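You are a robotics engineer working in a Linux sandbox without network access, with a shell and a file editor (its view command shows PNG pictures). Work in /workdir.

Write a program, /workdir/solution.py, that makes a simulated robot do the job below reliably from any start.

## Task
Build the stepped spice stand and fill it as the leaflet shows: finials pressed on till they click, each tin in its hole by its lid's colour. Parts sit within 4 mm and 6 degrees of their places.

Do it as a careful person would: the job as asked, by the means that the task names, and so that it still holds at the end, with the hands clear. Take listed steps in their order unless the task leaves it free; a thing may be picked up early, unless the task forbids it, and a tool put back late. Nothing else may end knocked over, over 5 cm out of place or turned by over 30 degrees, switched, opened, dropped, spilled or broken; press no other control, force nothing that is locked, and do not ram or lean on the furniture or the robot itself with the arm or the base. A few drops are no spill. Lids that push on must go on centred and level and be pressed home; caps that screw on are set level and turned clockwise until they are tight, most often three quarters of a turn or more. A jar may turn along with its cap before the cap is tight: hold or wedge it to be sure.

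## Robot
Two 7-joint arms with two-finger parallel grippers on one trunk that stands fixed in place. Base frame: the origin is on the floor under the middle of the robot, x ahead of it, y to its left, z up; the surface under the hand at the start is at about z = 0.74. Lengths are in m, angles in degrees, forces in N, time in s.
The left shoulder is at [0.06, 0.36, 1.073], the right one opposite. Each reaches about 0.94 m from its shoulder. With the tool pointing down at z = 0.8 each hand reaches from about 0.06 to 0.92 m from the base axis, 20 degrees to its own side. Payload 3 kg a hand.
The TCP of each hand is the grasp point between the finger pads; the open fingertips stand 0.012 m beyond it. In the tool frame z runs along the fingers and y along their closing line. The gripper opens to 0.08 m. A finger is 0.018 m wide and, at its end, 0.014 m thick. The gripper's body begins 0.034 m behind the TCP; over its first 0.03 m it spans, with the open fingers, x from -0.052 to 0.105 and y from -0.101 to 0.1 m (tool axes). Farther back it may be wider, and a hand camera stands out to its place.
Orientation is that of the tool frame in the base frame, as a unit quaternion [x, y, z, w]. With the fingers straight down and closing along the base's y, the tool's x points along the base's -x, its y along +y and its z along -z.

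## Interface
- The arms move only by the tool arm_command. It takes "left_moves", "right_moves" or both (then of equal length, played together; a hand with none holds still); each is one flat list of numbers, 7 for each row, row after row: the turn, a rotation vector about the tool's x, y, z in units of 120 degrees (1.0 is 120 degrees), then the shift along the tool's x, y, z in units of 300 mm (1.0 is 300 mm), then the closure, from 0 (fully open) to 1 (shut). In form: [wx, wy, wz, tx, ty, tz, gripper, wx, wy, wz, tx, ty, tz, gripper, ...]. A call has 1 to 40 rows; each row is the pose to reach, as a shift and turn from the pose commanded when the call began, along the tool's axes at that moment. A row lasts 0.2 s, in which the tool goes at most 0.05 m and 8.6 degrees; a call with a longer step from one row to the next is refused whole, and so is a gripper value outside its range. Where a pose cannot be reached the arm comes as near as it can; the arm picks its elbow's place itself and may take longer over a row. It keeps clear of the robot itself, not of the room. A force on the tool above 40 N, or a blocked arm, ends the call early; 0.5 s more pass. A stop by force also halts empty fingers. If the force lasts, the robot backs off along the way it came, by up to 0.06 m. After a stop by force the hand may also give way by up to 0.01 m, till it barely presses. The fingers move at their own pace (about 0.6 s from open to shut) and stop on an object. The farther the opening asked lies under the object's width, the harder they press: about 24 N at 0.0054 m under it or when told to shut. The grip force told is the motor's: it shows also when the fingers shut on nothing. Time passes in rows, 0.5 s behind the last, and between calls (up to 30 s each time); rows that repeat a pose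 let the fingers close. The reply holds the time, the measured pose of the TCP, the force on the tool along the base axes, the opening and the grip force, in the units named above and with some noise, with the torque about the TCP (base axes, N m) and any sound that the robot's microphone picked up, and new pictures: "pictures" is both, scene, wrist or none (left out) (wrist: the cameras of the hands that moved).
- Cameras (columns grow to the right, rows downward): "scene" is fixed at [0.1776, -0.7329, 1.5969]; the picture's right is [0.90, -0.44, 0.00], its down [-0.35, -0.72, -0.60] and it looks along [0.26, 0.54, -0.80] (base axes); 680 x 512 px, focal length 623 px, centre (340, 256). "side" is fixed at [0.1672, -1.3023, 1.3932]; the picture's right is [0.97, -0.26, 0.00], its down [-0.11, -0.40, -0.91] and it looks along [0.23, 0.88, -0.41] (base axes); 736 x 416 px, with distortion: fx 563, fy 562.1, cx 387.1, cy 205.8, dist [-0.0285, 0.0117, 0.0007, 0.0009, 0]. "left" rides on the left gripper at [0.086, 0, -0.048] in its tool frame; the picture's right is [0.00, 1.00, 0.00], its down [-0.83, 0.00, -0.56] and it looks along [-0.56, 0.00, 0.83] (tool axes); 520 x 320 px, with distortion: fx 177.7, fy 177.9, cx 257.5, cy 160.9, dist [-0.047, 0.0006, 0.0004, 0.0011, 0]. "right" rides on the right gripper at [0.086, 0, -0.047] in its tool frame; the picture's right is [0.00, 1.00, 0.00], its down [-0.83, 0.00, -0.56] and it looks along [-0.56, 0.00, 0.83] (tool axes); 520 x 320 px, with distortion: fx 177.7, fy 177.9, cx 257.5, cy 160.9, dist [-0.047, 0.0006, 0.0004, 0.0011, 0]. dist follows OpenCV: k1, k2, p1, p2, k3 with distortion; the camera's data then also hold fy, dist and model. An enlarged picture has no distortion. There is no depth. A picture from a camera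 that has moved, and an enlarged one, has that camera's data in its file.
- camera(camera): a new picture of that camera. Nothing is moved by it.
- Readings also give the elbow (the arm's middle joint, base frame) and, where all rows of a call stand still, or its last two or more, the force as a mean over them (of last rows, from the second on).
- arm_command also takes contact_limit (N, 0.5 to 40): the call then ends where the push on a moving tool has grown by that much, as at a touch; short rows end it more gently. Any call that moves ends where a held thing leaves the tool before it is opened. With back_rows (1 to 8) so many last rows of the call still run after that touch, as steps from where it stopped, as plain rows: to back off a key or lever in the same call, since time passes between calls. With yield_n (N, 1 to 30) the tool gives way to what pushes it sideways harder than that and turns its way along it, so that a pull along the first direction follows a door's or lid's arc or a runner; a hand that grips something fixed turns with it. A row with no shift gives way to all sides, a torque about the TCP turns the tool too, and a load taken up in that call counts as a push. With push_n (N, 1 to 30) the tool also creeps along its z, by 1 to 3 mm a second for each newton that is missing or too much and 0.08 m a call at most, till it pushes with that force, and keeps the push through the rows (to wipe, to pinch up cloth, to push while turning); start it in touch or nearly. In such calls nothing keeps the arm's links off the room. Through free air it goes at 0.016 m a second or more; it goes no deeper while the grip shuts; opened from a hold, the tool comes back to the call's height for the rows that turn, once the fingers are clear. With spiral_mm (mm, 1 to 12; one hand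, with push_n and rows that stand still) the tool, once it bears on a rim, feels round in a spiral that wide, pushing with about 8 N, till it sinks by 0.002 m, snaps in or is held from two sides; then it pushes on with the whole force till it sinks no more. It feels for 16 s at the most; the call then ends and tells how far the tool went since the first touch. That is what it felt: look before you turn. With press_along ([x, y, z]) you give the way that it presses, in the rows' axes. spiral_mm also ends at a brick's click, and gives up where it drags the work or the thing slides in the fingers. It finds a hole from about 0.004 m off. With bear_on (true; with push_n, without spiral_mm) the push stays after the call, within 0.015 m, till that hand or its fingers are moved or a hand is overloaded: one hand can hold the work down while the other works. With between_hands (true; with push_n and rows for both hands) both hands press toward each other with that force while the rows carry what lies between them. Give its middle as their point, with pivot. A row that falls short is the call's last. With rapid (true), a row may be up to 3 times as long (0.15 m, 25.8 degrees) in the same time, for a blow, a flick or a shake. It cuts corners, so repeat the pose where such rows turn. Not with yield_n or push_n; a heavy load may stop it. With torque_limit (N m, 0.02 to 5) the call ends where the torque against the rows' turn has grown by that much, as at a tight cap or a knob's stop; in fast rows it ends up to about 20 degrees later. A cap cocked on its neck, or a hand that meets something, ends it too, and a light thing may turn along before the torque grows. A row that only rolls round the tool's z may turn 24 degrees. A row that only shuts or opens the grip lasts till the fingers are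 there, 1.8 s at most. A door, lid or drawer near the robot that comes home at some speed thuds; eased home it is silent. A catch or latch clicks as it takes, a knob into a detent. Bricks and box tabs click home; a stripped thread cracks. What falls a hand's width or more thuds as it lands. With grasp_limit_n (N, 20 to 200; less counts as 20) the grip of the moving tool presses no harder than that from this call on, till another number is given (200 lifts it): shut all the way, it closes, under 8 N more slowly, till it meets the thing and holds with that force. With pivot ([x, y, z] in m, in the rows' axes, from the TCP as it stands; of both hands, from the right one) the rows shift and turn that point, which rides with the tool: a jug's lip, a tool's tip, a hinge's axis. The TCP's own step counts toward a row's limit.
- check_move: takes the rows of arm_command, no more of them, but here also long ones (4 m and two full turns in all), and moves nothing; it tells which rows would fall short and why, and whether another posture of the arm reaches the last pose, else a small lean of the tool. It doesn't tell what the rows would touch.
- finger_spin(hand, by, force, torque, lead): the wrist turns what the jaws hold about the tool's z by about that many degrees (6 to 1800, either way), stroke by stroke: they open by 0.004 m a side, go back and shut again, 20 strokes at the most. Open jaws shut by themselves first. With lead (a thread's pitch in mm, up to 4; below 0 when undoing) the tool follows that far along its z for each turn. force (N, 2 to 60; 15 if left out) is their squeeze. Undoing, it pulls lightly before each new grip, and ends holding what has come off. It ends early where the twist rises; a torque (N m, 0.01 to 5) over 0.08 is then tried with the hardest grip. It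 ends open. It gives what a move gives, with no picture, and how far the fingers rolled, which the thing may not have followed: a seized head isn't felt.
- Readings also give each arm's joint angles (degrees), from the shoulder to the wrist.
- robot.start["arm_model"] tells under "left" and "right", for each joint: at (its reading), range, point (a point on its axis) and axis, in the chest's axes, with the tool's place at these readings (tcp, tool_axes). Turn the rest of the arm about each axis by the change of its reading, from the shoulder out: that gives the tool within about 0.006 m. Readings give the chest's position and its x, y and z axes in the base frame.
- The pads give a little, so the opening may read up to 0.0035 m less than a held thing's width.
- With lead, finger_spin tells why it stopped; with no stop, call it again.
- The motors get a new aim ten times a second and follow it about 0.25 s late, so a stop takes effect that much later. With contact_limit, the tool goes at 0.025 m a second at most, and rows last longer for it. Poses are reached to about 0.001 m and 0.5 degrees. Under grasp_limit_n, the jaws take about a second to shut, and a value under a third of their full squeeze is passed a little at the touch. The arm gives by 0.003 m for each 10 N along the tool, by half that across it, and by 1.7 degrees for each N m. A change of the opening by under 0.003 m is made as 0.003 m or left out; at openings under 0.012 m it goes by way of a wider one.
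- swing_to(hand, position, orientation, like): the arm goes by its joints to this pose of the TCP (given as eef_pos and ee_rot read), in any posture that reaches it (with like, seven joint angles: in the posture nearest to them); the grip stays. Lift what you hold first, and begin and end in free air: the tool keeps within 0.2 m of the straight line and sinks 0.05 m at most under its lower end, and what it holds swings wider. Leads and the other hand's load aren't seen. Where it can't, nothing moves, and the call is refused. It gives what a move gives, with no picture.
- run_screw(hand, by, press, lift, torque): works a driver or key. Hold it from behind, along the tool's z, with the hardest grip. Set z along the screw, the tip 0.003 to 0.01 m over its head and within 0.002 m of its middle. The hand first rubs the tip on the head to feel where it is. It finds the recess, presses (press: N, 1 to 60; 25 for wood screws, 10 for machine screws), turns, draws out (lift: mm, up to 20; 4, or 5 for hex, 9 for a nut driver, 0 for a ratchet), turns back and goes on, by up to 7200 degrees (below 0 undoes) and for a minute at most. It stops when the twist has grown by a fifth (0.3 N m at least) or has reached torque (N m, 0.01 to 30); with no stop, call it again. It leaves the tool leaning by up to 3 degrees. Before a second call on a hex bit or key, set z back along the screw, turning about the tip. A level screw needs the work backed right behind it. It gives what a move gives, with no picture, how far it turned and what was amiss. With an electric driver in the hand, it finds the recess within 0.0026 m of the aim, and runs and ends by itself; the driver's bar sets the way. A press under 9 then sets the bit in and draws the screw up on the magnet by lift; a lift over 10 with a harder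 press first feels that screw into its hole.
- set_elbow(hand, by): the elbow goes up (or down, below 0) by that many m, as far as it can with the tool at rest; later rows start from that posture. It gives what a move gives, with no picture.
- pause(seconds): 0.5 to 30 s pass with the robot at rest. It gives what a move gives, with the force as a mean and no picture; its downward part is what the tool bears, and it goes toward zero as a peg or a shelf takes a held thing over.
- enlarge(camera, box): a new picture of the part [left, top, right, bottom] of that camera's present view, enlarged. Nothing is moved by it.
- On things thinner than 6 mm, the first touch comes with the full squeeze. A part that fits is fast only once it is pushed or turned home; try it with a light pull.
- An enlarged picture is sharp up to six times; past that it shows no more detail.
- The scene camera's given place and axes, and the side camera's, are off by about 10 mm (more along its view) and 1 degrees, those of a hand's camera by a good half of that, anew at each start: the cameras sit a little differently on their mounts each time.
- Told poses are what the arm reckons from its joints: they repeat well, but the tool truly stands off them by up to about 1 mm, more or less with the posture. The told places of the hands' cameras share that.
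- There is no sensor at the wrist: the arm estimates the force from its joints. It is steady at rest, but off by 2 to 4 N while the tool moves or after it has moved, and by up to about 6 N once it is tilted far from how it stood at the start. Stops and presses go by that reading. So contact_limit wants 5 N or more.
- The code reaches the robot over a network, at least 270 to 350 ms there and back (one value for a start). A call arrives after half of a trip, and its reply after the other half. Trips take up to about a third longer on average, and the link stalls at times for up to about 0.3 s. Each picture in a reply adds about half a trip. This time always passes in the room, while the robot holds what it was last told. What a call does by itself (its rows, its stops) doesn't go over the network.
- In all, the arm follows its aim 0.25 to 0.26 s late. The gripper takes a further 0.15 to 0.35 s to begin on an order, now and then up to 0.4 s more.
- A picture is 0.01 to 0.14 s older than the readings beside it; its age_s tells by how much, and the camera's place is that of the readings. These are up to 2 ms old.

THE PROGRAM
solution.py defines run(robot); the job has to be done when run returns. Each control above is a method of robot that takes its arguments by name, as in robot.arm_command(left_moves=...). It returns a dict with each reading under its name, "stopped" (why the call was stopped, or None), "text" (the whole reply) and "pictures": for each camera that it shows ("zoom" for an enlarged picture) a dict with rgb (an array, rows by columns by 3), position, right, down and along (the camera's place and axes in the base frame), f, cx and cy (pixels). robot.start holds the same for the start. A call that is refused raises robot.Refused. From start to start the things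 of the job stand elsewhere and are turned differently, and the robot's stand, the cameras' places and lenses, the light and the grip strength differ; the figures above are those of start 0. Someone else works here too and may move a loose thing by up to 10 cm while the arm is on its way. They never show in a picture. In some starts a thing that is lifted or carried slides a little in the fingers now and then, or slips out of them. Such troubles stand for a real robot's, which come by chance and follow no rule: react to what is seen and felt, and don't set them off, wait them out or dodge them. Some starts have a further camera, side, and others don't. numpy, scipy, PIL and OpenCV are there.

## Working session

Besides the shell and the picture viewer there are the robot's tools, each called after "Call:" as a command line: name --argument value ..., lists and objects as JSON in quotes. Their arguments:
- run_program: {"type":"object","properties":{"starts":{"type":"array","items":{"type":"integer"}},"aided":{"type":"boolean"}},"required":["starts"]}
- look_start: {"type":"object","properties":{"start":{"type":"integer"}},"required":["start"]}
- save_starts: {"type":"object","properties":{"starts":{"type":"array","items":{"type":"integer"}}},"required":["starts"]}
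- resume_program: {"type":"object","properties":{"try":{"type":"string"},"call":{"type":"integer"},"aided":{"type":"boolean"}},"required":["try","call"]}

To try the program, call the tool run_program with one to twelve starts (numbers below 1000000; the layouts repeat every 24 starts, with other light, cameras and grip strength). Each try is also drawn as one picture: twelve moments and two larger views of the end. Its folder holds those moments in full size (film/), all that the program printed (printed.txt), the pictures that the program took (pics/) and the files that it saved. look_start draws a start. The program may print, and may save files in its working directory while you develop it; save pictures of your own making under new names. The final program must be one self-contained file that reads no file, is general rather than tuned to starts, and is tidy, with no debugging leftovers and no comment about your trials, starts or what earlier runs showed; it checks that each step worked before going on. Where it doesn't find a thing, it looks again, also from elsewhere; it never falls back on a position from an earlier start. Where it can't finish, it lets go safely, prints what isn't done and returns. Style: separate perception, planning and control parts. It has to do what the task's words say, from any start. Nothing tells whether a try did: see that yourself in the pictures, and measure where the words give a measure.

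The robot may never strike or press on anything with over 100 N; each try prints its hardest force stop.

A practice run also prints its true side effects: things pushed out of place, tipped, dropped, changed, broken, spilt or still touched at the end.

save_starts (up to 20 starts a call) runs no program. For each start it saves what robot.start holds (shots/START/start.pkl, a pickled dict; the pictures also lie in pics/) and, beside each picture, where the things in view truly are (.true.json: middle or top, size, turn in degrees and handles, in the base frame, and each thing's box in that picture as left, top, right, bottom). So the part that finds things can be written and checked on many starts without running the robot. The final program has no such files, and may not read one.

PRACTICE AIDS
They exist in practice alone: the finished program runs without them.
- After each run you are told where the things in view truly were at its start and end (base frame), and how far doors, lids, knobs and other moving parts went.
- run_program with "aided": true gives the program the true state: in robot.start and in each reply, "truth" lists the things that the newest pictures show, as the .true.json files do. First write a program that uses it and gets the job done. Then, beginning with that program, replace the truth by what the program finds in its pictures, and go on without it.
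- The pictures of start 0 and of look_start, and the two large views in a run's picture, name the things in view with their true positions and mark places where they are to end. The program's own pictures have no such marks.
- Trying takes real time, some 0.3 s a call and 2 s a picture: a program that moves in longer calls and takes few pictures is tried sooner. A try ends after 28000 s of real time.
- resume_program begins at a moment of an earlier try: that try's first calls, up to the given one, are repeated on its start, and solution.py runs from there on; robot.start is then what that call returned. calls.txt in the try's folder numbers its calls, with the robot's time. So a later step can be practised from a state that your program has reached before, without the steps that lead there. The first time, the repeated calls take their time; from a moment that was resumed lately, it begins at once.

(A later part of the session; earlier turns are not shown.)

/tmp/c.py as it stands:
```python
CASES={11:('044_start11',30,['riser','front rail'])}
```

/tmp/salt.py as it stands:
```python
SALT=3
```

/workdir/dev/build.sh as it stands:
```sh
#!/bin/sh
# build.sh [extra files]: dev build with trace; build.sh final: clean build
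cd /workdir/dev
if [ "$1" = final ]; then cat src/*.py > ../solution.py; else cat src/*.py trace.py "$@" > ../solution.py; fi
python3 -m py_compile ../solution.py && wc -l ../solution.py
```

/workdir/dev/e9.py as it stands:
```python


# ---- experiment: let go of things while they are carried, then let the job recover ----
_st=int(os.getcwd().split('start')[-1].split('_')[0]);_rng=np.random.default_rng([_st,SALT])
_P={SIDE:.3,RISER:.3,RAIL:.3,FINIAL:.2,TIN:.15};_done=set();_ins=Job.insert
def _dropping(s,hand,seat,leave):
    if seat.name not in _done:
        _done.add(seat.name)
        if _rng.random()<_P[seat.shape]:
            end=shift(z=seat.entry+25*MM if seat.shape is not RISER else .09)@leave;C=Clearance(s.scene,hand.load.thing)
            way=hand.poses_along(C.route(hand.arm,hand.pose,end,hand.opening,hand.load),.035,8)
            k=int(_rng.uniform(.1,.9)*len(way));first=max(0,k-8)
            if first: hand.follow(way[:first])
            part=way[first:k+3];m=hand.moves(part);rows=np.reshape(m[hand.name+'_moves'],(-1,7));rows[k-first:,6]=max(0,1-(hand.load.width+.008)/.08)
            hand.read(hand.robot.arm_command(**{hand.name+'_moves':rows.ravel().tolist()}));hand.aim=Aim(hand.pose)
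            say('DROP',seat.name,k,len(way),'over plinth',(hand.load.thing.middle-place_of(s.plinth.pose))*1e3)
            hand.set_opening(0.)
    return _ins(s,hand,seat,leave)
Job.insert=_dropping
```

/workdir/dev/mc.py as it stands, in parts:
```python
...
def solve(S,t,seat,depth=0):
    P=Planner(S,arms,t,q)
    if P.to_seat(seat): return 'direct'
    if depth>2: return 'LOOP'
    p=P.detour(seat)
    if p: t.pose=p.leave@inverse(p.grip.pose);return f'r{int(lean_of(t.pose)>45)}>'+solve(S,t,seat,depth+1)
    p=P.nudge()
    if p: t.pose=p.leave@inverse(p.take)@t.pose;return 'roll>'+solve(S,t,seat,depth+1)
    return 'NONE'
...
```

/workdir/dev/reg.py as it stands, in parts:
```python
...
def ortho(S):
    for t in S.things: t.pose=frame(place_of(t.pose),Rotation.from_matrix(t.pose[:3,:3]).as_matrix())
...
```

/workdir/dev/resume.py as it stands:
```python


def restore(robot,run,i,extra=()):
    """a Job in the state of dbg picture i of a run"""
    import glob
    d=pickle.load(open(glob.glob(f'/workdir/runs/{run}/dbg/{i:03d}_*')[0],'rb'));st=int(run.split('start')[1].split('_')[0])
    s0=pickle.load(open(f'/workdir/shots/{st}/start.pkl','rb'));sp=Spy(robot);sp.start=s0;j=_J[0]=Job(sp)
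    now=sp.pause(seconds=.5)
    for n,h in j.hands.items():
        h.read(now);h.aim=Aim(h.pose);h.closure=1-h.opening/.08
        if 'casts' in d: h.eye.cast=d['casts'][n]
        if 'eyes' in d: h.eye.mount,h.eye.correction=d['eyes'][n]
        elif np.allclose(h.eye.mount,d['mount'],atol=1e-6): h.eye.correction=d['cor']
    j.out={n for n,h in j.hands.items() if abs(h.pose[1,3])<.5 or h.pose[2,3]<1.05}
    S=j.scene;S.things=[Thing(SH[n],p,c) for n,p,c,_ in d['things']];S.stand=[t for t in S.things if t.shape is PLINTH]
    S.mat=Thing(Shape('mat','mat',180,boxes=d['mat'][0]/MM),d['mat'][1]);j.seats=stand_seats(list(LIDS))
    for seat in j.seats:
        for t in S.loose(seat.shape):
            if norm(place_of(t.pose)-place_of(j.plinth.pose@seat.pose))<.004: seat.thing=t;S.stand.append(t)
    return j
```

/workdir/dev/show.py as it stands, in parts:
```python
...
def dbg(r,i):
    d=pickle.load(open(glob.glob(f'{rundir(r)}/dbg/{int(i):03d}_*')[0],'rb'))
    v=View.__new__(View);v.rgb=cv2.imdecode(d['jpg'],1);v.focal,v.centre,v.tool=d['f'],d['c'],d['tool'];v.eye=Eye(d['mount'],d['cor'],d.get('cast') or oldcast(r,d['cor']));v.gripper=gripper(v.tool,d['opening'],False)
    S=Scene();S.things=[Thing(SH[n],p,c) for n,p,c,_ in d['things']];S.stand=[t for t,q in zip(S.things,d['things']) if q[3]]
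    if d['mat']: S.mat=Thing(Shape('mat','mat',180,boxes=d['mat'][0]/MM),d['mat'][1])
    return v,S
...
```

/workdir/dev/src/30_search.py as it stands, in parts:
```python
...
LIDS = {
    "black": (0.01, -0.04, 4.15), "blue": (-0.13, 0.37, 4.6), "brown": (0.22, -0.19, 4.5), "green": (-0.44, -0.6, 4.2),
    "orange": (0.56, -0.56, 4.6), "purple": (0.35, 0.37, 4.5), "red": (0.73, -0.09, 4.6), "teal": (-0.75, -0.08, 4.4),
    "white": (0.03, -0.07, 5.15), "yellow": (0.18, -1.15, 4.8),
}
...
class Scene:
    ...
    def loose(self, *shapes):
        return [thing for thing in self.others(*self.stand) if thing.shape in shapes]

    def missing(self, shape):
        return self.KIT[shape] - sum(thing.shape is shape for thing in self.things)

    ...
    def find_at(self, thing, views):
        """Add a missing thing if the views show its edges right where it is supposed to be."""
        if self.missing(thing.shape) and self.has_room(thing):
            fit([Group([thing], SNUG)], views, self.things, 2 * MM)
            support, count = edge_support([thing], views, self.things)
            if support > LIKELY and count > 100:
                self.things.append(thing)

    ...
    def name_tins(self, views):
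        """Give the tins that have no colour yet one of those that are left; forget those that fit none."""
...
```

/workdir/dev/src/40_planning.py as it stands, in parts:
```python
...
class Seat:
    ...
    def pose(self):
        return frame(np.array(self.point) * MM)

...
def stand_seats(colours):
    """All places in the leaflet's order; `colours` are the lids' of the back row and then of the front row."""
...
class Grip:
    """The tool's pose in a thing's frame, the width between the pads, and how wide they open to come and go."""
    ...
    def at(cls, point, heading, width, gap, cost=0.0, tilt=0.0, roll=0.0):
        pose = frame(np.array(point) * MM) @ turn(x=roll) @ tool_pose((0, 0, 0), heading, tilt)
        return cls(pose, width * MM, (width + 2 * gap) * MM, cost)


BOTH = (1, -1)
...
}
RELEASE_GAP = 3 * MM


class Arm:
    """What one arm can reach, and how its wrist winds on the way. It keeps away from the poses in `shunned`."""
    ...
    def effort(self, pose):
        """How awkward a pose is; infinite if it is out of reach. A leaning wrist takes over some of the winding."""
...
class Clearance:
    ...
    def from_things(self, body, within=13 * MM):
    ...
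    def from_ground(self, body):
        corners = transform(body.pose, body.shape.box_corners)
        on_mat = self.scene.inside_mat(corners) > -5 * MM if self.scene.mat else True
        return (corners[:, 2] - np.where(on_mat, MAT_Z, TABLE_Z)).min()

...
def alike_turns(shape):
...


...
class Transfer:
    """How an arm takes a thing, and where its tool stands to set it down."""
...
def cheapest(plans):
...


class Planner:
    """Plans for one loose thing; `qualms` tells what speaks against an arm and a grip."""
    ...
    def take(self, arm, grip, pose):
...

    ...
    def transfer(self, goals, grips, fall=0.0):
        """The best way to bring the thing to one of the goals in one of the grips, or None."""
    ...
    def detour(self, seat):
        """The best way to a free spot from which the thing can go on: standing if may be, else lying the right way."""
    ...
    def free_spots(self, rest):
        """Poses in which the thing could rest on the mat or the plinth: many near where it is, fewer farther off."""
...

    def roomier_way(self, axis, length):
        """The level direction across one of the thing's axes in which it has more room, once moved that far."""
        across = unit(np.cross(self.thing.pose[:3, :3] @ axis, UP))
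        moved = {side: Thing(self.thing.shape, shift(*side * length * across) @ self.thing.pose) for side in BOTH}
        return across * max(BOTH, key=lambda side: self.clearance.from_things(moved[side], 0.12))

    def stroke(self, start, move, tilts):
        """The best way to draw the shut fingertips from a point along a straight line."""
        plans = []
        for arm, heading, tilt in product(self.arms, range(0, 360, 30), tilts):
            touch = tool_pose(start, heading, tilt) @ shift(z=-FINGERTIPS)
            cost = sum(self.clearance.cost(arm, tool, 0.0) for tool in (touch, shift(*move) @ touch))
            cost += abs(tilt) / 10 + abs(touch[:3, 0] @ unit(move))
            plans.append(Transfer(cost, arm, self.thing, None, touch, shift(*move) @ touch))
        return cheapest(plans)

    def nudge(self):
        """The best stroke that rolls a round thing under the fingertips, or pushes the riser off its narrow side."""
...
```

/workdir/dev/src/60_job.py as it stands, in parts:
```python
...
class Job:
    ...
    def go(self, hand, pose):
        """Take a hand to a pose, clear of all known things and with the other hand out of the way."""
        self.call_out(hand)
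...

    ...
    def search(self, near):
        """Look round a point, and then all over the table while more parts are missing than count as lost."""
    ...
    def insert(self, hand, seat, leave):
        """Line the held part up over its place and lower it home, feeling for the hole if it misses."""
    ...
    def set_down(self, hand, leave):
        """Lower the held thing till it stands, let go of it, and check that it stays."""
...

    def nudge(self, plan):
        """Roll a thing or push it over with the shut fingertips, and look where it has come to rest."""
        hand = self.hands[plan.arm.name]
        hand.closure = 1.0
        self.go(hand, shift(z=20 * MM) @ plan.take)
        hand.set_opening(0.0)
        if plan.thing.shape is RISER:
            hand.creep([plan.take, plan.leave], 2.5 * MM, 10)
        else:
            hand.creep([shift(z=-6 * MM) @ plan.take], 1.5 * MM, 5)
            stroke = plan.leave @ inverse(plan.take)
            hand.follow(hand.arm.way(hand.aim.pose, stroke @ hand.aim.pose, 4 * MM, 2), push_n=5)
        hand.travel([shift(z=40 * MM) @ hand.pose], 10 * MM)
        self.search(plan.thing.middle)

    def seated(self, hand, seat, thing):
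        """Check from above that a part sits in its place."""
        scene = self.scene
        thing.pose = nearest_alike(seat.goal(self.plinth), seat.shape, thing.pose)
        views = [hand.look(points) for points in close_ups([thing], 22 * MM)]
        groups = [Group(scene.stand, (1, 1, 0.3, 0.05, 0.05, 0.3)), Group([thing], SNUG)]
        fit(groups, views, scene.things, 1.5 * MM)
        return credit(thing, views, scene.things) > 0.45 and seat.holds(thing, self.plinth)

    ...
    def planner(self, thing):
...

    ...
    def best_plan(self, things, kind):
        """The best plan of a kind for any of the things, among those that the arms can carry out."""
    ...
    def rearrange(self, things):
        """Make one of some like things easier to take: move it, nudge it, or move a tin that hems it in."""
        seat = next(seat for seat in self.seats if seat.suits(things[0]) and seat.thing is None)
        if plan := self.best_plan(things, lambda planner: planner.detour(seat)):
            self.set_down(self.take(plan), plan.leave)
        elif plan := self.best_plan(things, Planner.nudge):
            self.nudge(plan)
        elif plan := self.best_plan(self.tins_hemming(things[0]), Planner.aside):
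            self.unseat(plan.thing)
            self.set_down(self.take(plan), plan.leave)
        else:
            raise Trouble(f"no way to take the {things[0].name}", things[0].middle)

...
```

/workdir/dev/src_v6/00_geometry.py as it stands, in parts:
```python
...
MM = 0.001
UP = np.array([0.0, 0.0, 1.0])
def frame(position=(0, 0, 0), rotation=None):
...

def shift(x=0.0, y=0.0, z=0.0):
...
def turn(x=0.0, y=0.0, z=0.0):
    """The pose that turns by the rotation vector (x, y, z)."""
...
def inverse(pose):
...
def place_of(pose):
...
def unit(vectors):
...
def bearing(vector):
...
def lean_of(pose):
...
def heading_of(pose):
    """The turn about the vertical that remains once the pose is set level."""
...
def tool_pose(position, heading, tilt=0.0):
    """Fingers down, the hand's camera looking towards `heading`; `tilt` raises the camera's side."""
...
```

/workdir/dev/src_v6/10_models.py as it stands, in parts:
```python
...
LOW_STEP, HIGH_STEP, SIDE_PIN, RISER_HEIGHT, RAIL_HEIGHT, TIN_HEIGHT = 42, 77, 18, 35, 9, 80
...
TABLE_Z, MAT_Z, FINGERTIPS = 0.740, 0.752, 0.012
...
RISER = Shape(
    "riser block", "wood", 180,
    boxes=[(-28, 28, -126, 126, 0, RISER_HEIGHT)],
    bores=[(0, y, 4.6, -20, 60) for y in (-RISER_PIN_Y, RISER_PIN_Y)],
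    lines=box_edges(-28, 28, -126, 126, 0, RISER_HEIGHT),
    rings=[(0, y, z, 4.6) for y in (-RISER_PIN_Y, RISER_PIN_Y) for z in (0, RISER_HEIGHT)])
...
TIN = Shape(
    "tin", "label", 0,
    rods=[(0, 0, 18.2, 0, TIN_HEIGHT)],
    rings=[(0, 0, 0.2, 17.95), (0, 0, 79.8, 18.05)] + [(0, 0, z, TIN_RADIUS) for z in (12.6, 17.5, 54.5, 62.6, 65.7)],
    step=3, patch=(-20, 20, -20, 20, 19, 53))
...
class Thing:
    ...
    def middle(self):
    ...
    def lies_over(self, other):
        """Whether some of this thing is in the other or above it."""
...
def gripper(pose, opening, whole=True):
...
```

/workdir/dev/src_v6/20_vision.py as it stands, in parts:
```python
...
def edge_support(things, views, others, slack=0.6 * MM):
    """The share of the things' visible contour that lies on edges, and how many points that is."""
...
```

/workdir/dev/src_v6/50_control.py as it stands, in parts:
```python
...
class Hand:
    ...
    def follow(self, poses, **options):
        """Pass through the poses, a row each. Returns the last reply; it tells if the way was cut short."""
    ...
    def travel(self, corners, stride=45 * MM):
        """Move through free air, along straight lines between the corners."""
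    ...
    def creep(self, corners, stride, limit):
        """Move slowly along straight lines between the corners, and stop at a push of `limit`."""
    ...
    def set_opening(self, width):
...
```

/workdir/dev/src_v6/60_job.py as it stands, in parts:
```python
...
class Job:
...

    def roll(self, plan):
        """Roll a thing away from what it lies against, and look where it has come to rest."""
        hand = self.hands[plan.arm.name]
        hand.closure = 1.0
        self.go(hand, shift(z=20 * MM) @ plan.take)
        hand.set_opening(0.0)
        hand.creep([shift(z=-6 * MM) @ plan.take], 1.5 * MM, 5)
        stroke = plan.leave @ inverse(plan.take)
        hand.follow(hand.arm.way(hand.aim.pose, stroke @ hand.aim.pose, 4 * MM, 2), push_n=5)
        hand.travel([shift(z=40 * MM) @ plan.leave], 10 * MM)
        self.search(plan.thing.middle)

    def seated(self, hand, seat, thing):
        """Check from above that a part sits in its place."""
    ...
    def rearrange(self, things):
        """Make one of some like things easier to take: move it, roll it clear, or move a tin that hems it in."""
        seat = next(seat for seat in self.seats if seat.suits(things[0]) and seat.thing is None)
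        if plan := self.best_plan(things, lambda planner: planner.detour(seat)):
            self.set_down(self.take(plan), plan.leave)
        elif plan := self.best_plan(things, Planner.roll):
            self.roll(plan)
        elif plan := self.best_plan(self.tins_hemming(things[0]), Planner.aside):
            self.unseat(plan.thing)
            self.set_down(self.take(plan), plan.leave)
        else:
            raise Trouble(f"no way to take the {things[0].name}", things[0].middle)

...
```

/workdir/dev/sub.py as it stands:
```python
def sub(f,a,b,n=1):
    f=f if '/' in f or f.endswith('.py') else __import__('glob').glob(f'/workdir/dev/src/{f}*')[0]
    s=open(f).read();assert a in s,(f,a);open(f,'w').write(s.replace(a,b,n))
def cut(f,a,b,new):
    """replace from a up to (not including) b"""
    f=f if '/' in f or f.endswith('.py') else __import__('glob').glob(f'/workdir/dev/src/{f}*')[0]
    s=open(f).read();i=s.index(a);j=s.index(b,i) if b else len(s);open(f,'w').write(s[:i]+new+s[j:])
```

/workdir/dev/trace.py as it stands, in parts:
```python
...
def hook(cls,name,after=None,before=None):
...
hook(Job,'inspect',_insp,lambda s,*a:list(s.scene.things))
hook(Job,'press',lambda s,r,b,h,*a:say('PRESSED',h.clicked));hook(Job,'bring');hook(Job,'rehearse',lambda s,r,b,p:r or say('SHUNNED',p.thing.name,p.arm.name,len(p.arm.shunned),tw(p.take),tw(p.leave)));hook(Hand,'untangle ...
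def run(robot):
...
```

```bash
cd /workdir/dev; sed -n 5,18p ../runs/046_start11/trace.txt | cut -c1-230; grep "ROLLED\|riser block'," ../runs/046_start11/trace.txt | cut -c1-170 | head -24; python3 show.py 046_start11 4r 5r
```

```text
 165.3 c7 INSPECT [ 0.43 -0.24] gone ['finial', 'finial'] new [('riser block', [425.0, -286.0, 780.0], 90), ('finial', [557.0, -338.0, 761.0], 88), ('finial', [454.0, -213.0, 761.0], 92)] missing {} #1
 195.7 c8    arm r 11 [  38.9 -415.1   -7. ]  -> [ 359.7 -560.  1079.8] F [-0.7, -1.0, -0.6] w 0.0 34.0 q [-17, -35, -15, 150, -9, 65, -26]
 201.6 c11    arm l 20 [ -54.9 -805.9  199.5]  -> [ 412.4 -246.   880.3] F [1.1, 0.7, 0.8] w 0.0 33.7 q [28, 48, 41, 88, -35, 58, -11]
 203.0 c12    arm l 3 [ 0.  0. 60.]  -> [ 412.2 -245.8  819.4] F [1.4, -0.5, 1.8] w 0.0 34.1 q [30, 53, 37, 88, -38, 52, -10]
 204.2 c13    arm l 2 [0. 0. 0.]  -> [ 412.4 -245.8  819.5] F [1.4, -0.5, 1.7] w 0.0 34.0 q [30, 53, 37, 88, -38, 52, -10]
 209.0 c14    arm l 20 [-23.7   7.8   9.1] {'contact_limit': 10} -> [ 420.2 -269.7  810.8] F [0.5, 1.3, -1.0] w 0.0 33.9 q [34, 58, 36, 79, -38, 55, -11]
 212.6 c15    arm l 14 [-30.    9.3 -14. ] {'contact_limit': 10} -> [ 429.5 -299.6  824.1] F [2.1, 0.3, 0.4] w 0.0 34.2 q [38, 62, 36, 68, -36, 61, -13]
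 214.4 c16    arm l 5 [ -0.2   0.2 -39.8]  -> [ 429.4 -300.1  864. ] F [0.7, 0.4, 0.3] w 0.0 33.7 q [36, 59, 39, 68, -37, 64, -13]
 219.2 c17    arm l 20 [ 860.6  -65.  -214.4]  -> [ 360.7  560.1 1079.9] F [0.8, -1.3, -0.4] w 0.0 34.3 q [-39, -34, 5, 150, 3, 64, -37]
 220.2 c18    arm l 1 [0. 0. 0.]  -> [ 360.5  559.9 1079.8] F [0.1, -1.6, -0.7] w 0.0 34.1 q [-39, -34, 5, 150, 3, 64, -36]
 222.2 c19    arm r 6 [-31.6 184.1  19. ]  -> [ 391.8 -375.6 1061.7] F [-1.7, -1.6, 0.0] w 0.0 34.0 q [-6, -26, 4, 144, 1, 80, -4]
 224.6 c21    arm r 5 [-114.2   89.9  -36.8]  -> [ 511.9 -285.8 1061.4] F [0.3, -0.8, 0.2] w 0.0 34.1 q [-2, -4, 10, 122, 3, 80, 7]
 226.9 c23    arm r 5 [114.2  90.   37.2]  -> [ 391.8 -195.7 1060.6] F [-1.7, -1.1, -0.7] w 0.0 33.9 q [5, -21, 16, 139, 12, 78, 16]
 226.9 c24 INSPECT [ 0.43 -0.29] gone ['riser block', 'finial'] new [('riser block', [435.0, -320.0, 780.0], 90)] missing {'finial': 1} #4
 165.3 c7 INSPECT [ 0.43 -0.24] gone ['finial', 'finial'] new [('riser block', [425.0, -286.0, 780.0], 90), ('finial', [557.0, -338.0, 761.0], 88), ('finial', [454.0, -21
 226.9 c24 INSPECT [ 0.43 -0.29] gone ['riser block', 'finial'] new [('riser block', [435.0, -320.0, 780.0], 90)] missing {'finial': 1} #4
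 272.7 c36 ROLLED riser block left [ 412.78 -245.95  799.26  127.28  127.28   -0.  ] [ 429.34 -299.44  824.26]
 305.8 c49 INSPECT [ 0.44 -0.32] gone ['riser block'] new [('riser block', [430.0, -284.0, 780.0], 90)] missing {} #13
 305.8 c49 ROLLED riser block right [ 442.48 -361.31  799.32    0.    180.      0.  ] [ 432.52 -306.2   824.32]
 346.1 c62 INSPECT [ 0.43 -0.28] gone ['finial', 'riser block'] new [('riser block', [428.0, -248.0, 780.0], 91)] missing {'finial': 1} #16
 467.9 c105 ROLLED riser block right [ 433.08 -325.88  799.45    0.    180.      0.  ] [ 429.24 -270.01  824.45]
 503.6 c119 INSPECT [ 0.43 -0.25] gone ['finial', 'riser block'] new [('riser block', [429.0, -274.0, 780.0], 90), ('finial', [454.0, -212.0, 761.0], 92)] missing {} #40
 503.6 c119 ROLLED riser block right [ 478.81 -206.53  799.43  -46.59  173.87    0.  ] [ 478.8  -262.53  824.43]
 579.3 c142 INSPECT [ 0.43 -0.27] gone ['riser block'] new [('riser block', [421.0, -315.0, 780.0], 90)] missing {} #47
 579.3 c142 ROLLED riser block left [ 438.66 -232.88  799.39   90.    155.88   -0.  ] [ 425.4  -287.29  824.39]
 623.2 c155 INSPECT [ 0.42 -0.32] gone ['riser block'] new [('riser block', [426.0, -281.0, 780.0], 90)] missing {} #50
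 623.2 c155 ROLLED riser block right [ 416.17 -356.96  799.11  -90.    155.88    0.  ] [ 422.81 -301.35  824.11]
 677.6 c172 INSPECT [ 0.43 -0.28] gone ['riser block'] new [('riser block', [418.0, -320.0, 780.0], 90)] missing {} #53
 677.6 c172 ROLLED riser block left [ 435.83 -239.79  799.42   90.    155.88   -0.  ] [ 422.73 -294.24  824.42]
 719.3 c185 INSPECT [ 0.42 -0.32] gone ['riser block'] new [('riser block', [424.0, -282.0, 781.0], 89)] missing {} #56
 719.3 c185 ROLLED riser block right [ 412.05 -362.07  799.42  -46.59  173.87    0.  ] [ 419.88 -306.62  824.42]
 784.5 c208 INSPECT [ 0.42 -0.28] gone ['riser block'] new [('riser block', [421.0, -314.0, 781.0], 90)] missing {} #63
 784.5 c208 ROLLED riser block left [ 430.54 -240.48  800.39  127.28  127.28   -0.  ] [ 421.78 -295.79  825.39]
 828.8 c221 INSPECT [ 0.42 -0.31] gone ['riser block'] new [('riser block', [422.0, -279.0, 781.0], 90)] missing {} #66
 828.8 c221 ROLLED riser block right [ 420.15 -356.45  799.59  -90.    155.88    0.  ] [ 420.83 -300.45  824.59]
 884.0 c238 INSPECT [ 0.42 -0.28] gone ['riser block'] new [('riser block', [420.0, -318.0, 780.0], 90)] missing {} #69
 884.0 c238 ROLLED riser block left [ 427.   -237.04  799.53   90.    155.88   -0.  ] [ 420.8  -292.69  824.53]
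 926.6 c251 INSPECT [ 0.42 -0.32] gone ['riser block'] new [('riser block', [420.0, -280.0, 780.0], 91)] missing {} #72
```

View /tmp/a.png

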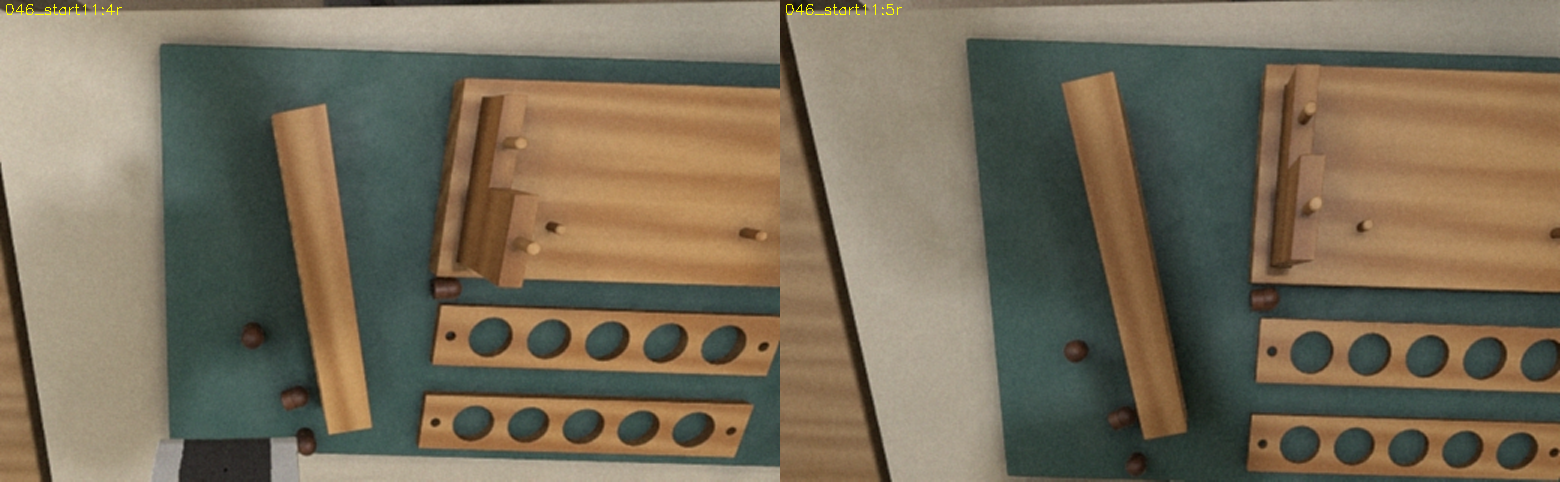

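```bash
cd /workdir/dev; cat > /tmp/ed.py <<'EOF'
import sys;sys.path.insert(0,'/workdir/dev')
from sub import *
cut('40','    def stroke(self',None,'''    def stroke(self, start, move, twists, tilts):
        """The best way to draw the shut fingertips from a point along a level line, twisted and tilted against it."""
        plans = []
        for arm, twist, tilt in product(self.arms, twists, tilts):
            touch = tool_pose(start, bearing(move) + twist, tilt) @ shift(z=-FINGERTIPS)
            cost = sum(self.clearance.cost(arm, tool, 0.0) for tool in (touch, shift(*move) @ touch))
            cost += abs(tilt) / 10 + abs(touch[:3, 0] @ unit(move))
            plans.append(Transfer(cost, arm, self.thing, None, touch, shift(*move) @ touch))
        return cheapest(plans)

    def roll(self):
        """The best stroke that rolls a lying thing towards the free side, or the riser off its narrow side."""
        thing = self.thing
        if lean_of(thing.pose) < 75 or thing.lies_over(self.scene.stand[0]):
            return None
        top = thing.middle + thing.shape.high[0] * UP
        if thing.shape is RISER:  # drawn by its leading edge, or it would only slide
            way = self.roomier_way((0, 1, 0), 46 * MM)
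            return self.stroke(top + 19.5 * MM * way, 44 * MM * way, (0, 180), (0,))
        if thing.shape.period == 0:
            way = self.roomier_way(UP, 32 * MM)
            return self.stroke(top, 32 * MM * way, range(0, 360, 30), (0, -12, 12, -25, 25))
        return None
''')
cut('60','    def nudge(self, plan):','    def seated(','''    def roll(self, plan):
        """Roll a thing under the shut fingertips, and look where it has come to rest."""
        hand = self.hands[plan.arm.name]
        hand.closure = 1.0
        self.go(hand, shift(z=20 * MM) @ plan.take)
        hand.set_opening(0.0)
        hand.creep([shift(z=-6 * MM) @ plan.take], 1.5 * MM, 5)
        stroke = plan.leave @ inverse(plan.take)
        hand.follow(hand.arm.way(hand.aim.pose, stroke @ hand.aim.pose, 4 * MM, 2), push_n=5)
        hand.travel([shift(z=40 * MM) @ hand.pose], 10 * MM)
        self.search(plan.thing.middle)

''')
sub('60','''Planner.nudge):
            self.nudge(plan)''','''Planner.roll):
            self.roll(plan)''')
sub('60','move it, nudge it, or','move it, roll it clear, or')
sub('/workdir/dev/trace.py',"hook(Job,'nudge'","hook(Job,'roll'")
sub('/workdir/dev/mc.py','P.nudge()','P.roll()')
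EOF
python3 /tmp/ed.py; echo "Job.ATTEMPTS=1" >> /tmp/c.py; ./build.sh resume.py /tmp/c.py x_go.py; sed -n 63,68p ../runs/044_start11/trace.txt | cut -c1-250
```

```text
2149 ../solution.py
 197.9 c85    arm r 10 [ -97.2 -141.4  200.4]  -> [ 425.9 -286.3  840.8] F [1.2, 1.1, 0.4] w 0.0 34.1 q [3, 1, 8, 161, -1, 18, -48]
 199.1 c86    arm r 2 [-0.  0.  0.]  -> [ 425.9 -286.2  840.8] F [1.4, 1.1, 0.3] w 0.0 33.9 q [3, 1, 8, 161, -1, 18, -48]
 203.2 c87    arm r 18 [ 0.1  0.5 26.2] {'contact_limit': 5} -> [ 425.2 -285.8  820.4] F [-0.8, 0.5, 0.8] w 0.0 33.9 q [3, 5, 8, 161, -3, 14, -46] stopped in row 16 (right hand): LIM
 205.8 c88    arm r 12 [ 32.6 -35.3   0.1] {'push_n': 5} -> [ 434.5 -316.7  820.5] F [-0.9, 0.6, 0.4] w 0.0 2.3 q [0, 6, 6, 160, -2, 14, -52] stops so far: 1, the hardest at 40 N stopped in row 10 (right hand): the force on the tool passed its limit 
 207.9 c89    arm r 6 [ 10.7 -12.  -39.8]  -> [ 439.6 -331.5  860.3] F [1.2, 0.0, 0.0] w 0.0 0.0 q [-2, -2, 6, 160, 1, 22, -56] stops so far: 1, the hardest at 40 N
 210.7 c90    arm r 10 [  62.5   19.3 -200.6]  -> [ 391.5 -376.2 1060.6] F [-1.1, -0.9, 0.8] w 0.0 0.0 q [-11, -26, 8, 144, 2, 80, -5] stops so far: 1, the hardest at 40 N
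```

Call:
resume_program --try "044_start11" --call 76

```text
start 11: the program ran to its end; ended at 300 s after 60 calls; force stops 0; side effects: none; picture: runs/047_start11/film.png
truly, at the start (base frame, m): rack plinth middle [0.371, -0.063, 0.769], turned -93.0 degrees; stepped side middle [0.352, -0.263, 0.799], turned -93.0 degrees; stepped side middle [0.35, -0.313, 0.799], turned -93.0 degrees; riser block middle [0.458, -0.44, 0.769], turned -178.0 degrees; holed rail middle [0.504, -0.069, 0.756], turned -93.0 degrees; holed rail middle [0.59, -0.073, 0.756], turned -93.0 degrees; basil tin middle [0.531, 0.143, 0.792], turned -108.0 degrees; caraway tin middle [0.398, 0.216, 0.792], turned -91.0 degrees; chilli tin middle [0.466, 0.213, 0.792], turned -74.0 degrees; fennel tin middle [0.599, 0.14, 0.792], turned -108.0 degrees; juniper tin middle [0.302, 0.247, 0.792], turned -121.0 degrees; mace tin middle [0.463, 0.146, 0.792], turned -74.0 degrees; mustard tin middle [0.61, 0.226, 0.792], turned 31.0 degrees; nigella tin middle [0.311, 0.138, 0.792], turned -112.0 degrees; sesame tin middle [0.544, 0.304, 0.758], turned -3.0 degrees; sumac tin middle [0.395, 0.149, 0.792], turned -108.0 degrees
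truly, at the end (base frame, m): rack plinth middle [0.371, -0.063, 0.769], turned -92.0 degrees; stepped side middle [0.376, 0.073, 0.807], turned -93.0 degrees; stepped side middle [0.365, -0.2, 0.807], turned -92.0 degrees; riser block middle [0.422, -0.276, 0.78], turned -162.0 degrees; holed rail middle [0.504, -0.068, 0.756], turned -93.0 degrees; holed rail middle [0.59, -0.073, 0.756], turned -93.0 degrees; basil tin middle [0.531, 0.143, 0.792], turned -108.0 degrees; caraway tin middle [0.398, 0.216, 0.792], turned -91.0 degrees; chilli tin middle [0.466, 0.213, 0.792], turned -74.0 degrees; fennel tin middle [0.599, 0.14, 0.792], turned -108.0 degrees; juniper tin middle [0.302, 0.247, 0.792], turned -121.0 degrees; mace tin middle [0.463, 0.146, 0.792], turned -74.0 degrees; mustard tin middle [0.61, 0.226, 0.792], turned 31.0 degrees; nigella tin middle [0.311, 0.138, 0.792], turned -112.0 degrees; sesame tin middle [0.544, 0.304, 0.758], turned -3.0 degrees; sumac tin middle [0.395, 0.149, 0.792], turned -108.0 degrees
riser: no way to bring the riser to its place
not done: riser, front rail
```

```bash
cd /workdir/dev; grep -n -B1 -A1 "push_n" ../runs/047_start11/trace.txt | cut -c1-330; grep "ROLLED\|riser block'," ../runs/047_start11/trace.txt | cut -c1-170 | head -24; grep "push_n" ../runs/044_start11/trace.txt | cut -c1-130,170-420 | head -3; grep -h "push_n': 5" ../runs/0[34]*/trace.txt | grep -v "passed its limit" | cut -c1-300 | head -8
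```

```text
8- 204.4 c12    arm r 18 [-0.2 -0.1 26.2] {'contact_limit': 5} -> [ 431.6 -305.   820.4] F [-1.5, -0.2, 0.0] w 0.0 33.7 q [7, 6, 2, 160, -2, 14, -98] stopped in row 17 (right hand): LIM
9: 207.7 c13    arm r 12 [44.   0.   0.1] {'push_n': 5} -> [ 444.3 -346.8  808.1] F [1.0, -0.1, 1.0] w 0.0 34.1 q [2, 9, 0, 158, -1, 12, -105]
10- 209.7 c14    arm r 6 [  0.1  -0.1 -40. ]  -> [ 444.3 -346.7  848.8] F [-0.8, 1.2, -0.8] w 0.0 33.9 q [2, 1, 0, 159, 0, 20, -105]
--
18- 230.4 c25    arm r 18 [ 0.1 -0.  25.9] {'contact_limit': 5} -> [ 430.9 -301.4  820.4] F [-0.5, -0.4, 1.8] w 0.0 33.9 q [4, 6, 4, 160, -2, 14, -97] stopped in row 16 (right hand): LIM
19: 233.6 c26    arm r 12 [44.   0.  -0.1] {'push_n': 5} -> [ 443.6 -344.   809.9] F [-0.8, 0.0, 0.1] w 0.0 33.7 q [0, 9, 2, 158, -2, 13, -104]
20- 235.6 c27    arm r 6 [ -0.   -0.1 -40. ]  -> [ 443.8 -343.3  850.2] F [0.8, 0.6, -2.6] w 0.0 34.4 q [0, 0, 3, 159, 0, 20, -105]
--
28- 256.2 c38    arm r 18 [-0.1 -0.3 26. ] {'contact_limit': 5} -> [ 430.5 -299.9  820.3] F [0.0, -0.3, 0.1] w 0.0 33.8 q [1, 6, 8, 160, -3, 15, -96] stopped in row 15 (right hand): LIM
29: 259.4 c39    arm r 12 [44.  0.  0.] {'push_n': 5} -> [ 443.1 -342.3  810.4] F [-0.7, -0.2, -0.4] w 0.0 34.3 q [-4, 9, 5, 158, -3, 13, -103]
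30- 261.4 c40    arm r 6 [ -0.1   0.  -40. ]  -> [ 443.6 -341.9  850.1] F [-0.7, -0.5, -0.6] w 0.0 34.0 q [-4, 0, 7, 159, 0, 21, -105]
--
38- 282.4 c51    arm r 18 [-0.1  0.1 26. ] {'contact_limit': 5} -> [ 429.8 -297.4  820.3] F [-1.5, -0.9, -1.1] w 0.0 34.2 q [-2, 6, 11, 160, -5, 14, -94] stopped in row 16 (right hand): LIM
39: 285.4 c52    arm r 11 [44.  -0.1  0.1] {'push_n': 5} -> [ 442.7 -339.4  809.5] F [-0.6, 3.6, -1.0] w 0.0 33.8 q [-6, 9, 8, 158, -6, 13, -100]
40- 287.4 c53    arm r 6 [  0.1  -0.  -40. ]  -> [ 443.2 -339.6  850.1] F [-1.2, 0.2, -0.2] w 0.0 33.3 q [-7, 0, 10, 159, 0, 20, -104]
 165.5 c7 INSPECT [ 0.43 -0.24] gone ['finial', 'finial'] new [('riser block', [425.0, -286.0, 780.0], 90), ('finial', [557.0, -338.0, 761.0], 88), ('finial', [454.0, -21
 218.2 c20 ROLLED riser block right [ 431.11 -304.65  820.49 -144.88  106.81    0.  ] [ 444.13 -346.68  820.49]
 244.2 c33 ROLLED riser block right [ 430.64 -301.72  820.57 -145.36  106.17    0.  ] [ 444.03 -343.63  820.57]
 270.1 c46 ROLLED riser block right [ 430.05 -300.29  820.32 -145.36  106.17    0.  ] [ 443.44 -342.2   820.32]
 296.0 c59 ROLLED riser block right [ 429.44 -297.49  820.19 -145.36  106.16    0.  ] [ 442.83 -339.4   820.19]
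 205.8 c88    arm r 12 [ 32.6 -35.3   0.1] {'push_n': 5} -> [ 434.5 -316.7  820.5] F [-0.9, 0.6, 0.4] w 0.0 2.3 q [0, 6, 6, 160, -t at 40 N stopped in row 10 (right hand): the force on the tool passed its limit at 40 N (the readings are from after the stop)
 248.4 c101    arm r 13 [-30.8  36.8  -0.1] {'push_n': 5} -> [ 417.6 -265.9  820.3] F [0.1, -3.2, 7.6] w 0.0 0.2 q [4, 5, 10, 161,est at 40 N
 292.2 c114    arm r 13 [ 31.5 -36.2  -0.1] {'push_n': 5} -> [ 435.4 -314.5  820.3] F [0.3, 2.1, -0.4] w 0.0 0.0 q [-2, 6, 8, 160,est at 40 N stopped in row 13 (right hand): the force on the tool passed its limit at 40 N (the readings are from after the stop)
 647.6 c324    arm l 8 [16.9 26.9 -3.7] {'push_n': 5} -> [592.5 148.8 797.5] F [-1.7, -1.5, 1.7] w 0.0 32.4 q [-9, 37, 29, 115, -12, 41, -124]
 693.6 c339    arm l 8 [16.4 27.3 -3.4] {'push_n': 5} -> [600.5 144.5 796.2] F [-0.7, 0.6, 0.7] w 0.0 32.2 q [-1, 36, 21, 113, -6, 41, -128]
1310.5 c651    arm r 9 [ 0.9 32.   0. ] {'push_n': 5} -> [328.1 -85.6 886.6] F [1.3, 0.6, 0.3] w 0.0 23.9 q [88, -9, -45, 159, -14, 28, -34]
1347.0 c664    arm r 9 [ 2.6 31.9  0.1] {'push_n': 5} -> [320.5 -88.1 884.3] F [1.2, -0.4, -0.9] w 0.0 23.7 q [75, -8, -31, 160, -9, 27, -37]
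1382.6 c677    arm r 9 [ 2.8 31.9 -0. ] {'push_n': 5} -> [320.9 -88.2 885.3] F [3.9, 0.2, -0.7] w 0.0 23.7 q [64, -8, -20, 160, -6, 27, -39]
1418.0 c690    arm r 9 [ 3.2 31.8 -0. ] {'push_n': 5} -> [319.6 -88.8 882.9] F [0.4, -0.4, 2.1] w 0.0 24.3 q [56, -7, -10, 161, -3, 26, -42]
1469.9 c709    arm r 8 [ 2.7 31.9  0. ] {'push_n': 5} -> [320.5 -87.8 884.6] F [0.2, -0.3, 0.5] w 0.0 24.1 q [46, -7, 0, 160, 0, 27, -44]
1506.8 c722    arm r 9 [ 3.2 31.8  0. ] {'push_n': 5} -> [320.2 -89.1 884. ] F [2.7, -0.4, -0.6] w 0.0 23.7 q [38, -8, 9, 161, 3, 27, -46]
```

```bash
cd /workdir/dev; cat > /tmp/ed.py <<'EOF'
import sys;sys.path.insert(0,'/workdir/dev')
from sub import *
cut('40','    def roomier_way(self',None,'''    def topple(self):
        """The best way to take the riser off its narrow side, and set it on an edge from which it falls flat."""
        if self.thing.shape is not RISER or lean_of(self.thing.pose) < 75:
            return None
        edge = shift(x=RISER.high[0])
        return self.transfer([spot @ edge @ turn(y=50) @ inverse(edge) for spot in self.free_spots(0)], TOPPLING_GRIPS)

    def roll(self):
        """The best way to roll a lying round thing a little towards the free side, under the shut fingertips."""
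        thing, clearance, plans = self.thing, self.clearance, []
        if thing.shape.period or lean_of(thing.pose) < 75 or thing.lies_over(self.scene.stand[0]):
            return None
        across, top = unit(np.cross(thing.pose[:3, 2], UP)), thing.middle + thing.shape.high[0] * UP
        stroke = max((shift(*side * ROLL_STROKE * across) for side in BOTH),
                     key=lambda move: clearance.from_things(Thing(thing.shape, move @ thing.pose), 0.12))
        for arm, heading, tilt in product(self.arms, range(0, 360, 30), (0, -12, 12, -25, 25)):
            touch = tool_pose(top, heading, tilt) @ shift(z=-FINGERTIPS)
            cost = sum(clearance.cost(arm, tool, 0.0) for tool in (touch, stroke @ touch))
            cost += abs(tilt) / 10 + abs(touch[:3, 0] @ across)
            plans.append(Transfer(cost, arm, thing, None, touch, stroke @ touch))
        return cheapest(plans)
''')
sub('40','RELEASE_GAP = 3 * MM\n','''TOPPLING_GRIPS = [Grip.at((-22, 0, RISER_HEIGHT / 2), 0, RISER_HEIGHT, 6, 0, -90, 90 * way) for way in BOTH]
RELEASE_GAP, ROLL_STROKE = 3 * MM, 32 * MM
''')
sub('60','''        if plan := self.best_plan(things, lambda planner: planner.detour(seat)):
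''','''        if plan := self.best_plan(things, Planner.topple):
            self.set_down(self.take(plan), plan.leave)
            self.search(place_of(plan.leave))
        elif plan := self.best_plan(things, lambda planner: planner.detour(seat)):
''')
sub('60','easier to take: move it, roll it clear, or move a tin that hems it in.','easier to take: topple, move or roll it, or move a tin that hems it in.')
EOF
python3 /tmp/ed.py; ./build.sh resume.py /tmp/c.py x_go.py; cat > /tmp/b3.py <<'EOF'
import sys;sys.path.insert(0,'/workdir/dev')
from reg import *
v,S=dbg('047_start11',1);ortho(S)
arms=[Arm(n,(0,0,1.073)) for n in('right','left')];t=S.loose(RISER)[0]
t0=time.time();p=Planner(S,arms,t,lambda a,g:0).topple();print(time.time()-t0,p and (p.cost,p.arm.name,p.take,p.leave))
EOF
OMP_NUM_THREADS=1 python3 /tmp/b3.py
```

```text
2145 ../solution.py
0.4837615489959717 None
```

```bash
cd /workdir/dev; cat >> /tmp/b3.py <<'EOF'
P=Planner(S,arms,t,lambda a,g:0)
print(t.pose)
for a in arms:
  for g in TOPPLING_GRIPS:
    for spin in alike_turns(RISER):
        tool=t.pose@spin@g.pose;h=gripper(tool,g.wide)
        print(a.name,a.effort(tool),P.clearance.from_things(h),P.clearance.from_ground(h),place_of(tool))
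sp=P.free_spots(0);print(len(sp));edge=shift(x=.028)
for s in sp[:10]:
  for a in arms:
    for g in TOPPLING_GRIPS:
        tool=s@edge@turn(y=50)@inverse(edge)@g.pose;h=gripper(tool,.041)
        print(place_of(s),round(heading_of(s)),a.name,a.effort(tool),round(P.clearance.from_things(h),4),round(P.clearance.from_ground(h),4))
EOF
OMP_NUM_THREADS=1 python3 /tmp/b3.py | head -40
```

```text
0.48196935653686523 None
[[ 0.002  0.955  0.296  0.42 ]
 [ 0.     0.296 -0.955 -0.269]
 [-1.     0.002  0.     0.78 ]
 [ 0.     0.     0.     1.   ]]
right inf -0.007443281785496289 0.03845503808352557 [ 0.425 -0.286  0.802]
right inf 0.012377560290186145 -0.22362851289202457 [ 0.425 -0.286  0.758]
right 0.09440900083691361 -0.007443281785496289 0.03845503808352557 [ 0.425 -0.286  0.802]
right inf 0.012377560290186114 -0.22362851289202457 [ 0.425 -0.286  0.758]
left 0.19743610416686297 -0.007443281785496289 0.03845503808352557 [ 0.425 -0.286  0.802]
left inf 0.012377560290186145 -0.22362851289202457 [ 0.425 -0.286  0.758]
left 0.8943862704066885 -0.007443281785496289 0.03845503808352557 [ 0.425 -0.286  0.802]
left inf 0.012377560290186114 -0.22362851289202457 [ 0.425 -0.286  0.758]
61
[ 0.421 -0.277  0.752] 88 right 5.3675836161755335 0.013 0.0094
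[ 0.421 -0.277  0.752] 88 right 5.9703568275607335 0.013 0.0094
[ 0.421 -0.277  0.752] 88 left inf 0.013 0.0094
[ 0.421 -0.277  0.752] 88 left inf 0.013 0.0094
[ 0.421 -0.277  0.752] -92 right 6.009552889372181 -0.0295 0.0094
[ 0.421 -0.277  0.752] -92 right 5.347828660080573 -0.0295 0.0094
[ 0.421 -0.277  0.752] -92 left 5.488723953930272 -0.0295 0.0094
[ 0.421 -0.277  0.752] -92 left 5.775977728261488 -0.0295 0.0094
[ 0.441 -0.278  0.752] 88 right 5.3615060996809305 0.013 0.0094
[ 0.441 -0.278  0.752] 88 right 5.982129813533152 0.013 0.0094
[ 0.441 -0.278  0.752] 88 left inf 0.013 0.0094
[ 0.441 -0.278  0.752] 88 left inf 0.013 0.0094
[ 0.441 -0.278  0.752] -92 right 6.019763817604363 -0.0148 0.0094
[ 0.441 -0.278  0.752] -92 right 5.342902268297986 -0.0148 0.0094
[ 0.441 -0.278  0.752] -92 left 5.500568824988345 -0.0148 0.0094
[ 0.441 -0.278  0.752] -92 left 5.760191990305586 -0.0148 0.0094
[ 0.401 -0.276  0.752] 88 right 5.374414545309577 0.013 0.0094
[ 0.401 -0.276  0.752] 88 right 5.957409424578642 0.013 0.0094
[ 0.401 -0.276  0.752] 88 left inf 0.013 0.0094
[ 0.401 -0.276  0.752] 88 left inf 0.013 0.0094
[ 0.401 -0.276  0.752] -92 right 5.9982780062041945 -0.0303 0.0094
[ 0.401 -0.276  0.752] -92 right 5.353372267245755 -0.0303 0.0094
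[ 0.401 -0.276  0.752] -92 left 5.476748629593362 -0.0303 0.0094
[ 0.401 -0.276  0.752] -92 left 5.792421866883335 -0.0303 0.0094
[ 0.4   -0.296  0.752] 88 right 5.351786873868236 0.013 0.0094
[ 0.4   -0.296  0.752] 88 right 6.0014796778814015 0.013 0.0094
```

```bash
cd /workdir/dev; cat > /tmp/ed.py <<'EOF'
import sys;sys.path.insert(0,'/workdir/dev')
from sub import *
cut('40','    def topple(self','    def roll(self','''    def topple(self):
        """The best way to tip the riser from its narrow side so far that it falls flat, if may be to the free side."""
        def tipped(axis, angle):
            edge = thing.middle - RISER.high[0] * UP + RISER.middle[2] * np.cross(axis, UP)
            return Thing(RISER, frame(edge) @ turn(*angle * axis) @ frame(-edge) @ thing.pose)

        thing = self.thing
        if thing.shape is not RISER or lean_of(thing.pose) < 75:
            return None
        axes = sorted(np.outer(BOTH, thing.pose[:3, 1]), key=lambda axis: -self.clearance.from_things(tipped(axis, 90)))
        return next(filter(None, (self.transfer([tipped(axis, 40).pose], TOPPLING_GRIPS) for axis in axes)), None)

''')
cut('40','TOPPLING_GRIPS = [','RELEASE_GAP,','''TOPPLING_GRIPS = [Grip.at((-22, y, RISER_HEIGHT / 2), 0, RISER_HEIGHT, 6, abs(y) / 30, -90, 90 * way)
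                  for y in (0, -50, 50, -100, 100) for way in BOTH]
''')
EOF
python3 /tmp/ed.py; ./build.sh resume.py /tmp/c.py x_go.py; head -5 /tmp/b3.py > /tmp/b4.py; OMP_NUM_THREADS=1 python3 /tmp/b4.py
```

```text
2151 ../solution.py
0.03931379318237305 (np.float64(9.131313675015527), 'right', array([[-0.955, -0.296,  0.002,  0.521],
       [-0.296,  0.955,  0.   , -0.256],
       [-0.002, -0.   , -1.   ,  0.803],
       [ 0.   ,  0.   ,  0.   ,  1.   ]]), array([[-0.955, -0.228, -0.189,  0.532],
       [-0.296,  0.732,  0.614, -0.291],
       [-0.002,  0.642, -0.766,  0.802],
       [ 0.   ,  0.   ,  0.   ,  1.   ]]))
```

Call:
resume_program --try "044_start11" --call 76

```text
start 11: the program ran to its end; ended at 285 s after 69 calls; force stops 0; side effects: none; picture: runs/048_start11/film.png
truly, at the start (base frame, m): rack plinth middle [0.371, -0.063, 0.769], turned -93.0 degrees; stepped side middle [0.352, -0.263, 0.799], turned -93.0 degrees; stepped side middle [0.35, -0.313, 0.799], turned -93.0 degrees; riser block middle [0.458, -0.44, 0.769], turned -178.0 degrees; holed rail middle [0.504, -0.069, 0.756], turned -93.0 degrees; holed rail middle [0.59, -0.073, 0.756], turned -93.0 degrees; basil tin middle [0.531, 0.143, 0.792], turned -108.0 degrees; caraway tin middle [0.398, 0.216, 0.792], turned -91.0 degrees; chilli tin middle [0.466, 0.213, 0.792], turned -74.0 degrees; fennel tin middle [0.599, 0.14, 0.792], turned -108.0 degrees; juniper tin middle [0.302, 0.247, 0.792], turned -121.0 degrees; mace tin middle [0.463, 0.146, 0.792], turned -74.0 degrees; mustard tin middle [0.61, 0.226, 0.792], turned 31.0 degrees; nigella tin middle [0.311, 0.138, 0.792], turned -112.0 degrees; sesame tin middle [0.544, 0.304,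 0.758], turned -3.0 degrees; sumac tin middle [0.395, 0.149, 0.792], turned -108.0 degrees
truly, at the end (base frame, m): rack plinth middle [0.372, -0.063, 0.769], turned -92.0 degrees; stepped side middle [0.377, 0.073, 0.807], turned -92.0 degrees; stepped side middle [0.367, -0.201, 0.807], turned -92.0 degrees; riser block middle [0.403, -0.065, 0.789], turned -92.0 degrees; holed rail middle [0.341, -0.063, 0.806], turned -92.0 degrees; holed rail middle [0.59, -0.073, 0.756], turned -93.0 degrees; basil tin middle [0.531, 0.143, 0.792], turned -108.0 degrees; caraway tin middle [0.398, 0.216, 0.792], turned -91.0 degrees; chilli tin middle [0.466, 0.213, 0.792], turned -74.0 degrees; fennel tin middle [0.599, 0.14, 0.792], turned -108.0 degrees; juniper tin middle [0.302, 0.247, 0.792], turned -121.0 degrees; mace tin middle [0.463, 0.146, 0.792], turned -74.0 degrees; mustard tin middle [0.61, 0.226, 0.792], turned 31.0 degrees; nigella tin middle [0.311, 0.138, 0.792], turned -112.0 degrees; sesame tin middle [0.544, 0.304, 0.758], turned -3.0 degrees; sumac tin middle [0.395, 0.149, 0.792], turned -108.0 degrees
the stand is built and filled
```

```bash
cd /workdir/dev; cat > /tmp/b1.py <<'EOF'
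import sys;sys.path.insert(0,'/workdir/dev')
from reg import *
for run,i in (('044_start8',109),('044_start8',112),('044_start8',183),('031_start46',122)):
    V=[dbg(run,k)[0] for k in range(i,i+3)];S=dbg(run,i)[1];ortho(S);b=list(S.things)
    for seat in stand_seats(list(LIDS))[9:]: S.find_at(Thing(TIN,S.stand[0].pose@seat.pose),V)
    print([edge_support([t],V,S.things) for t in S.things if t not in b])
    S.name_tins(V)
    print(run,i,[(t.name,(t.middle*1e3).round()) for t in S.things if t not in b],S.missing(TIN))
EOF
OMP_NUM_THREADS=1 python3 /tmp/b1.py; echo "SALT=4" > /tmp/salt.py; ./build.sh /tmp/salt.py e9.py
```

```text
[(np.float64(0.5367169591965499), np.float64(300.8536217181694))]
044_start8 109 [('black tin', array([396., -89., 811.]))] 0
[(np.float64(0.5561556068997869), np.float64(311.39952508797376))]
044_start8 112 [('black tin', array([396., -90., 812.]))] 0
[(np.float64(0.5899351415433578), np.float64(316.2108556012441))]
044_start8 183 [('black tin', array([396., -91., 812.]))] 0
[(np.float64(0.7247317669852019), np.float64(316.57523332856135))]
031_start46 122 [('black tin', array([335., -95., 811.]))] 0
2135 ../solution.py
```

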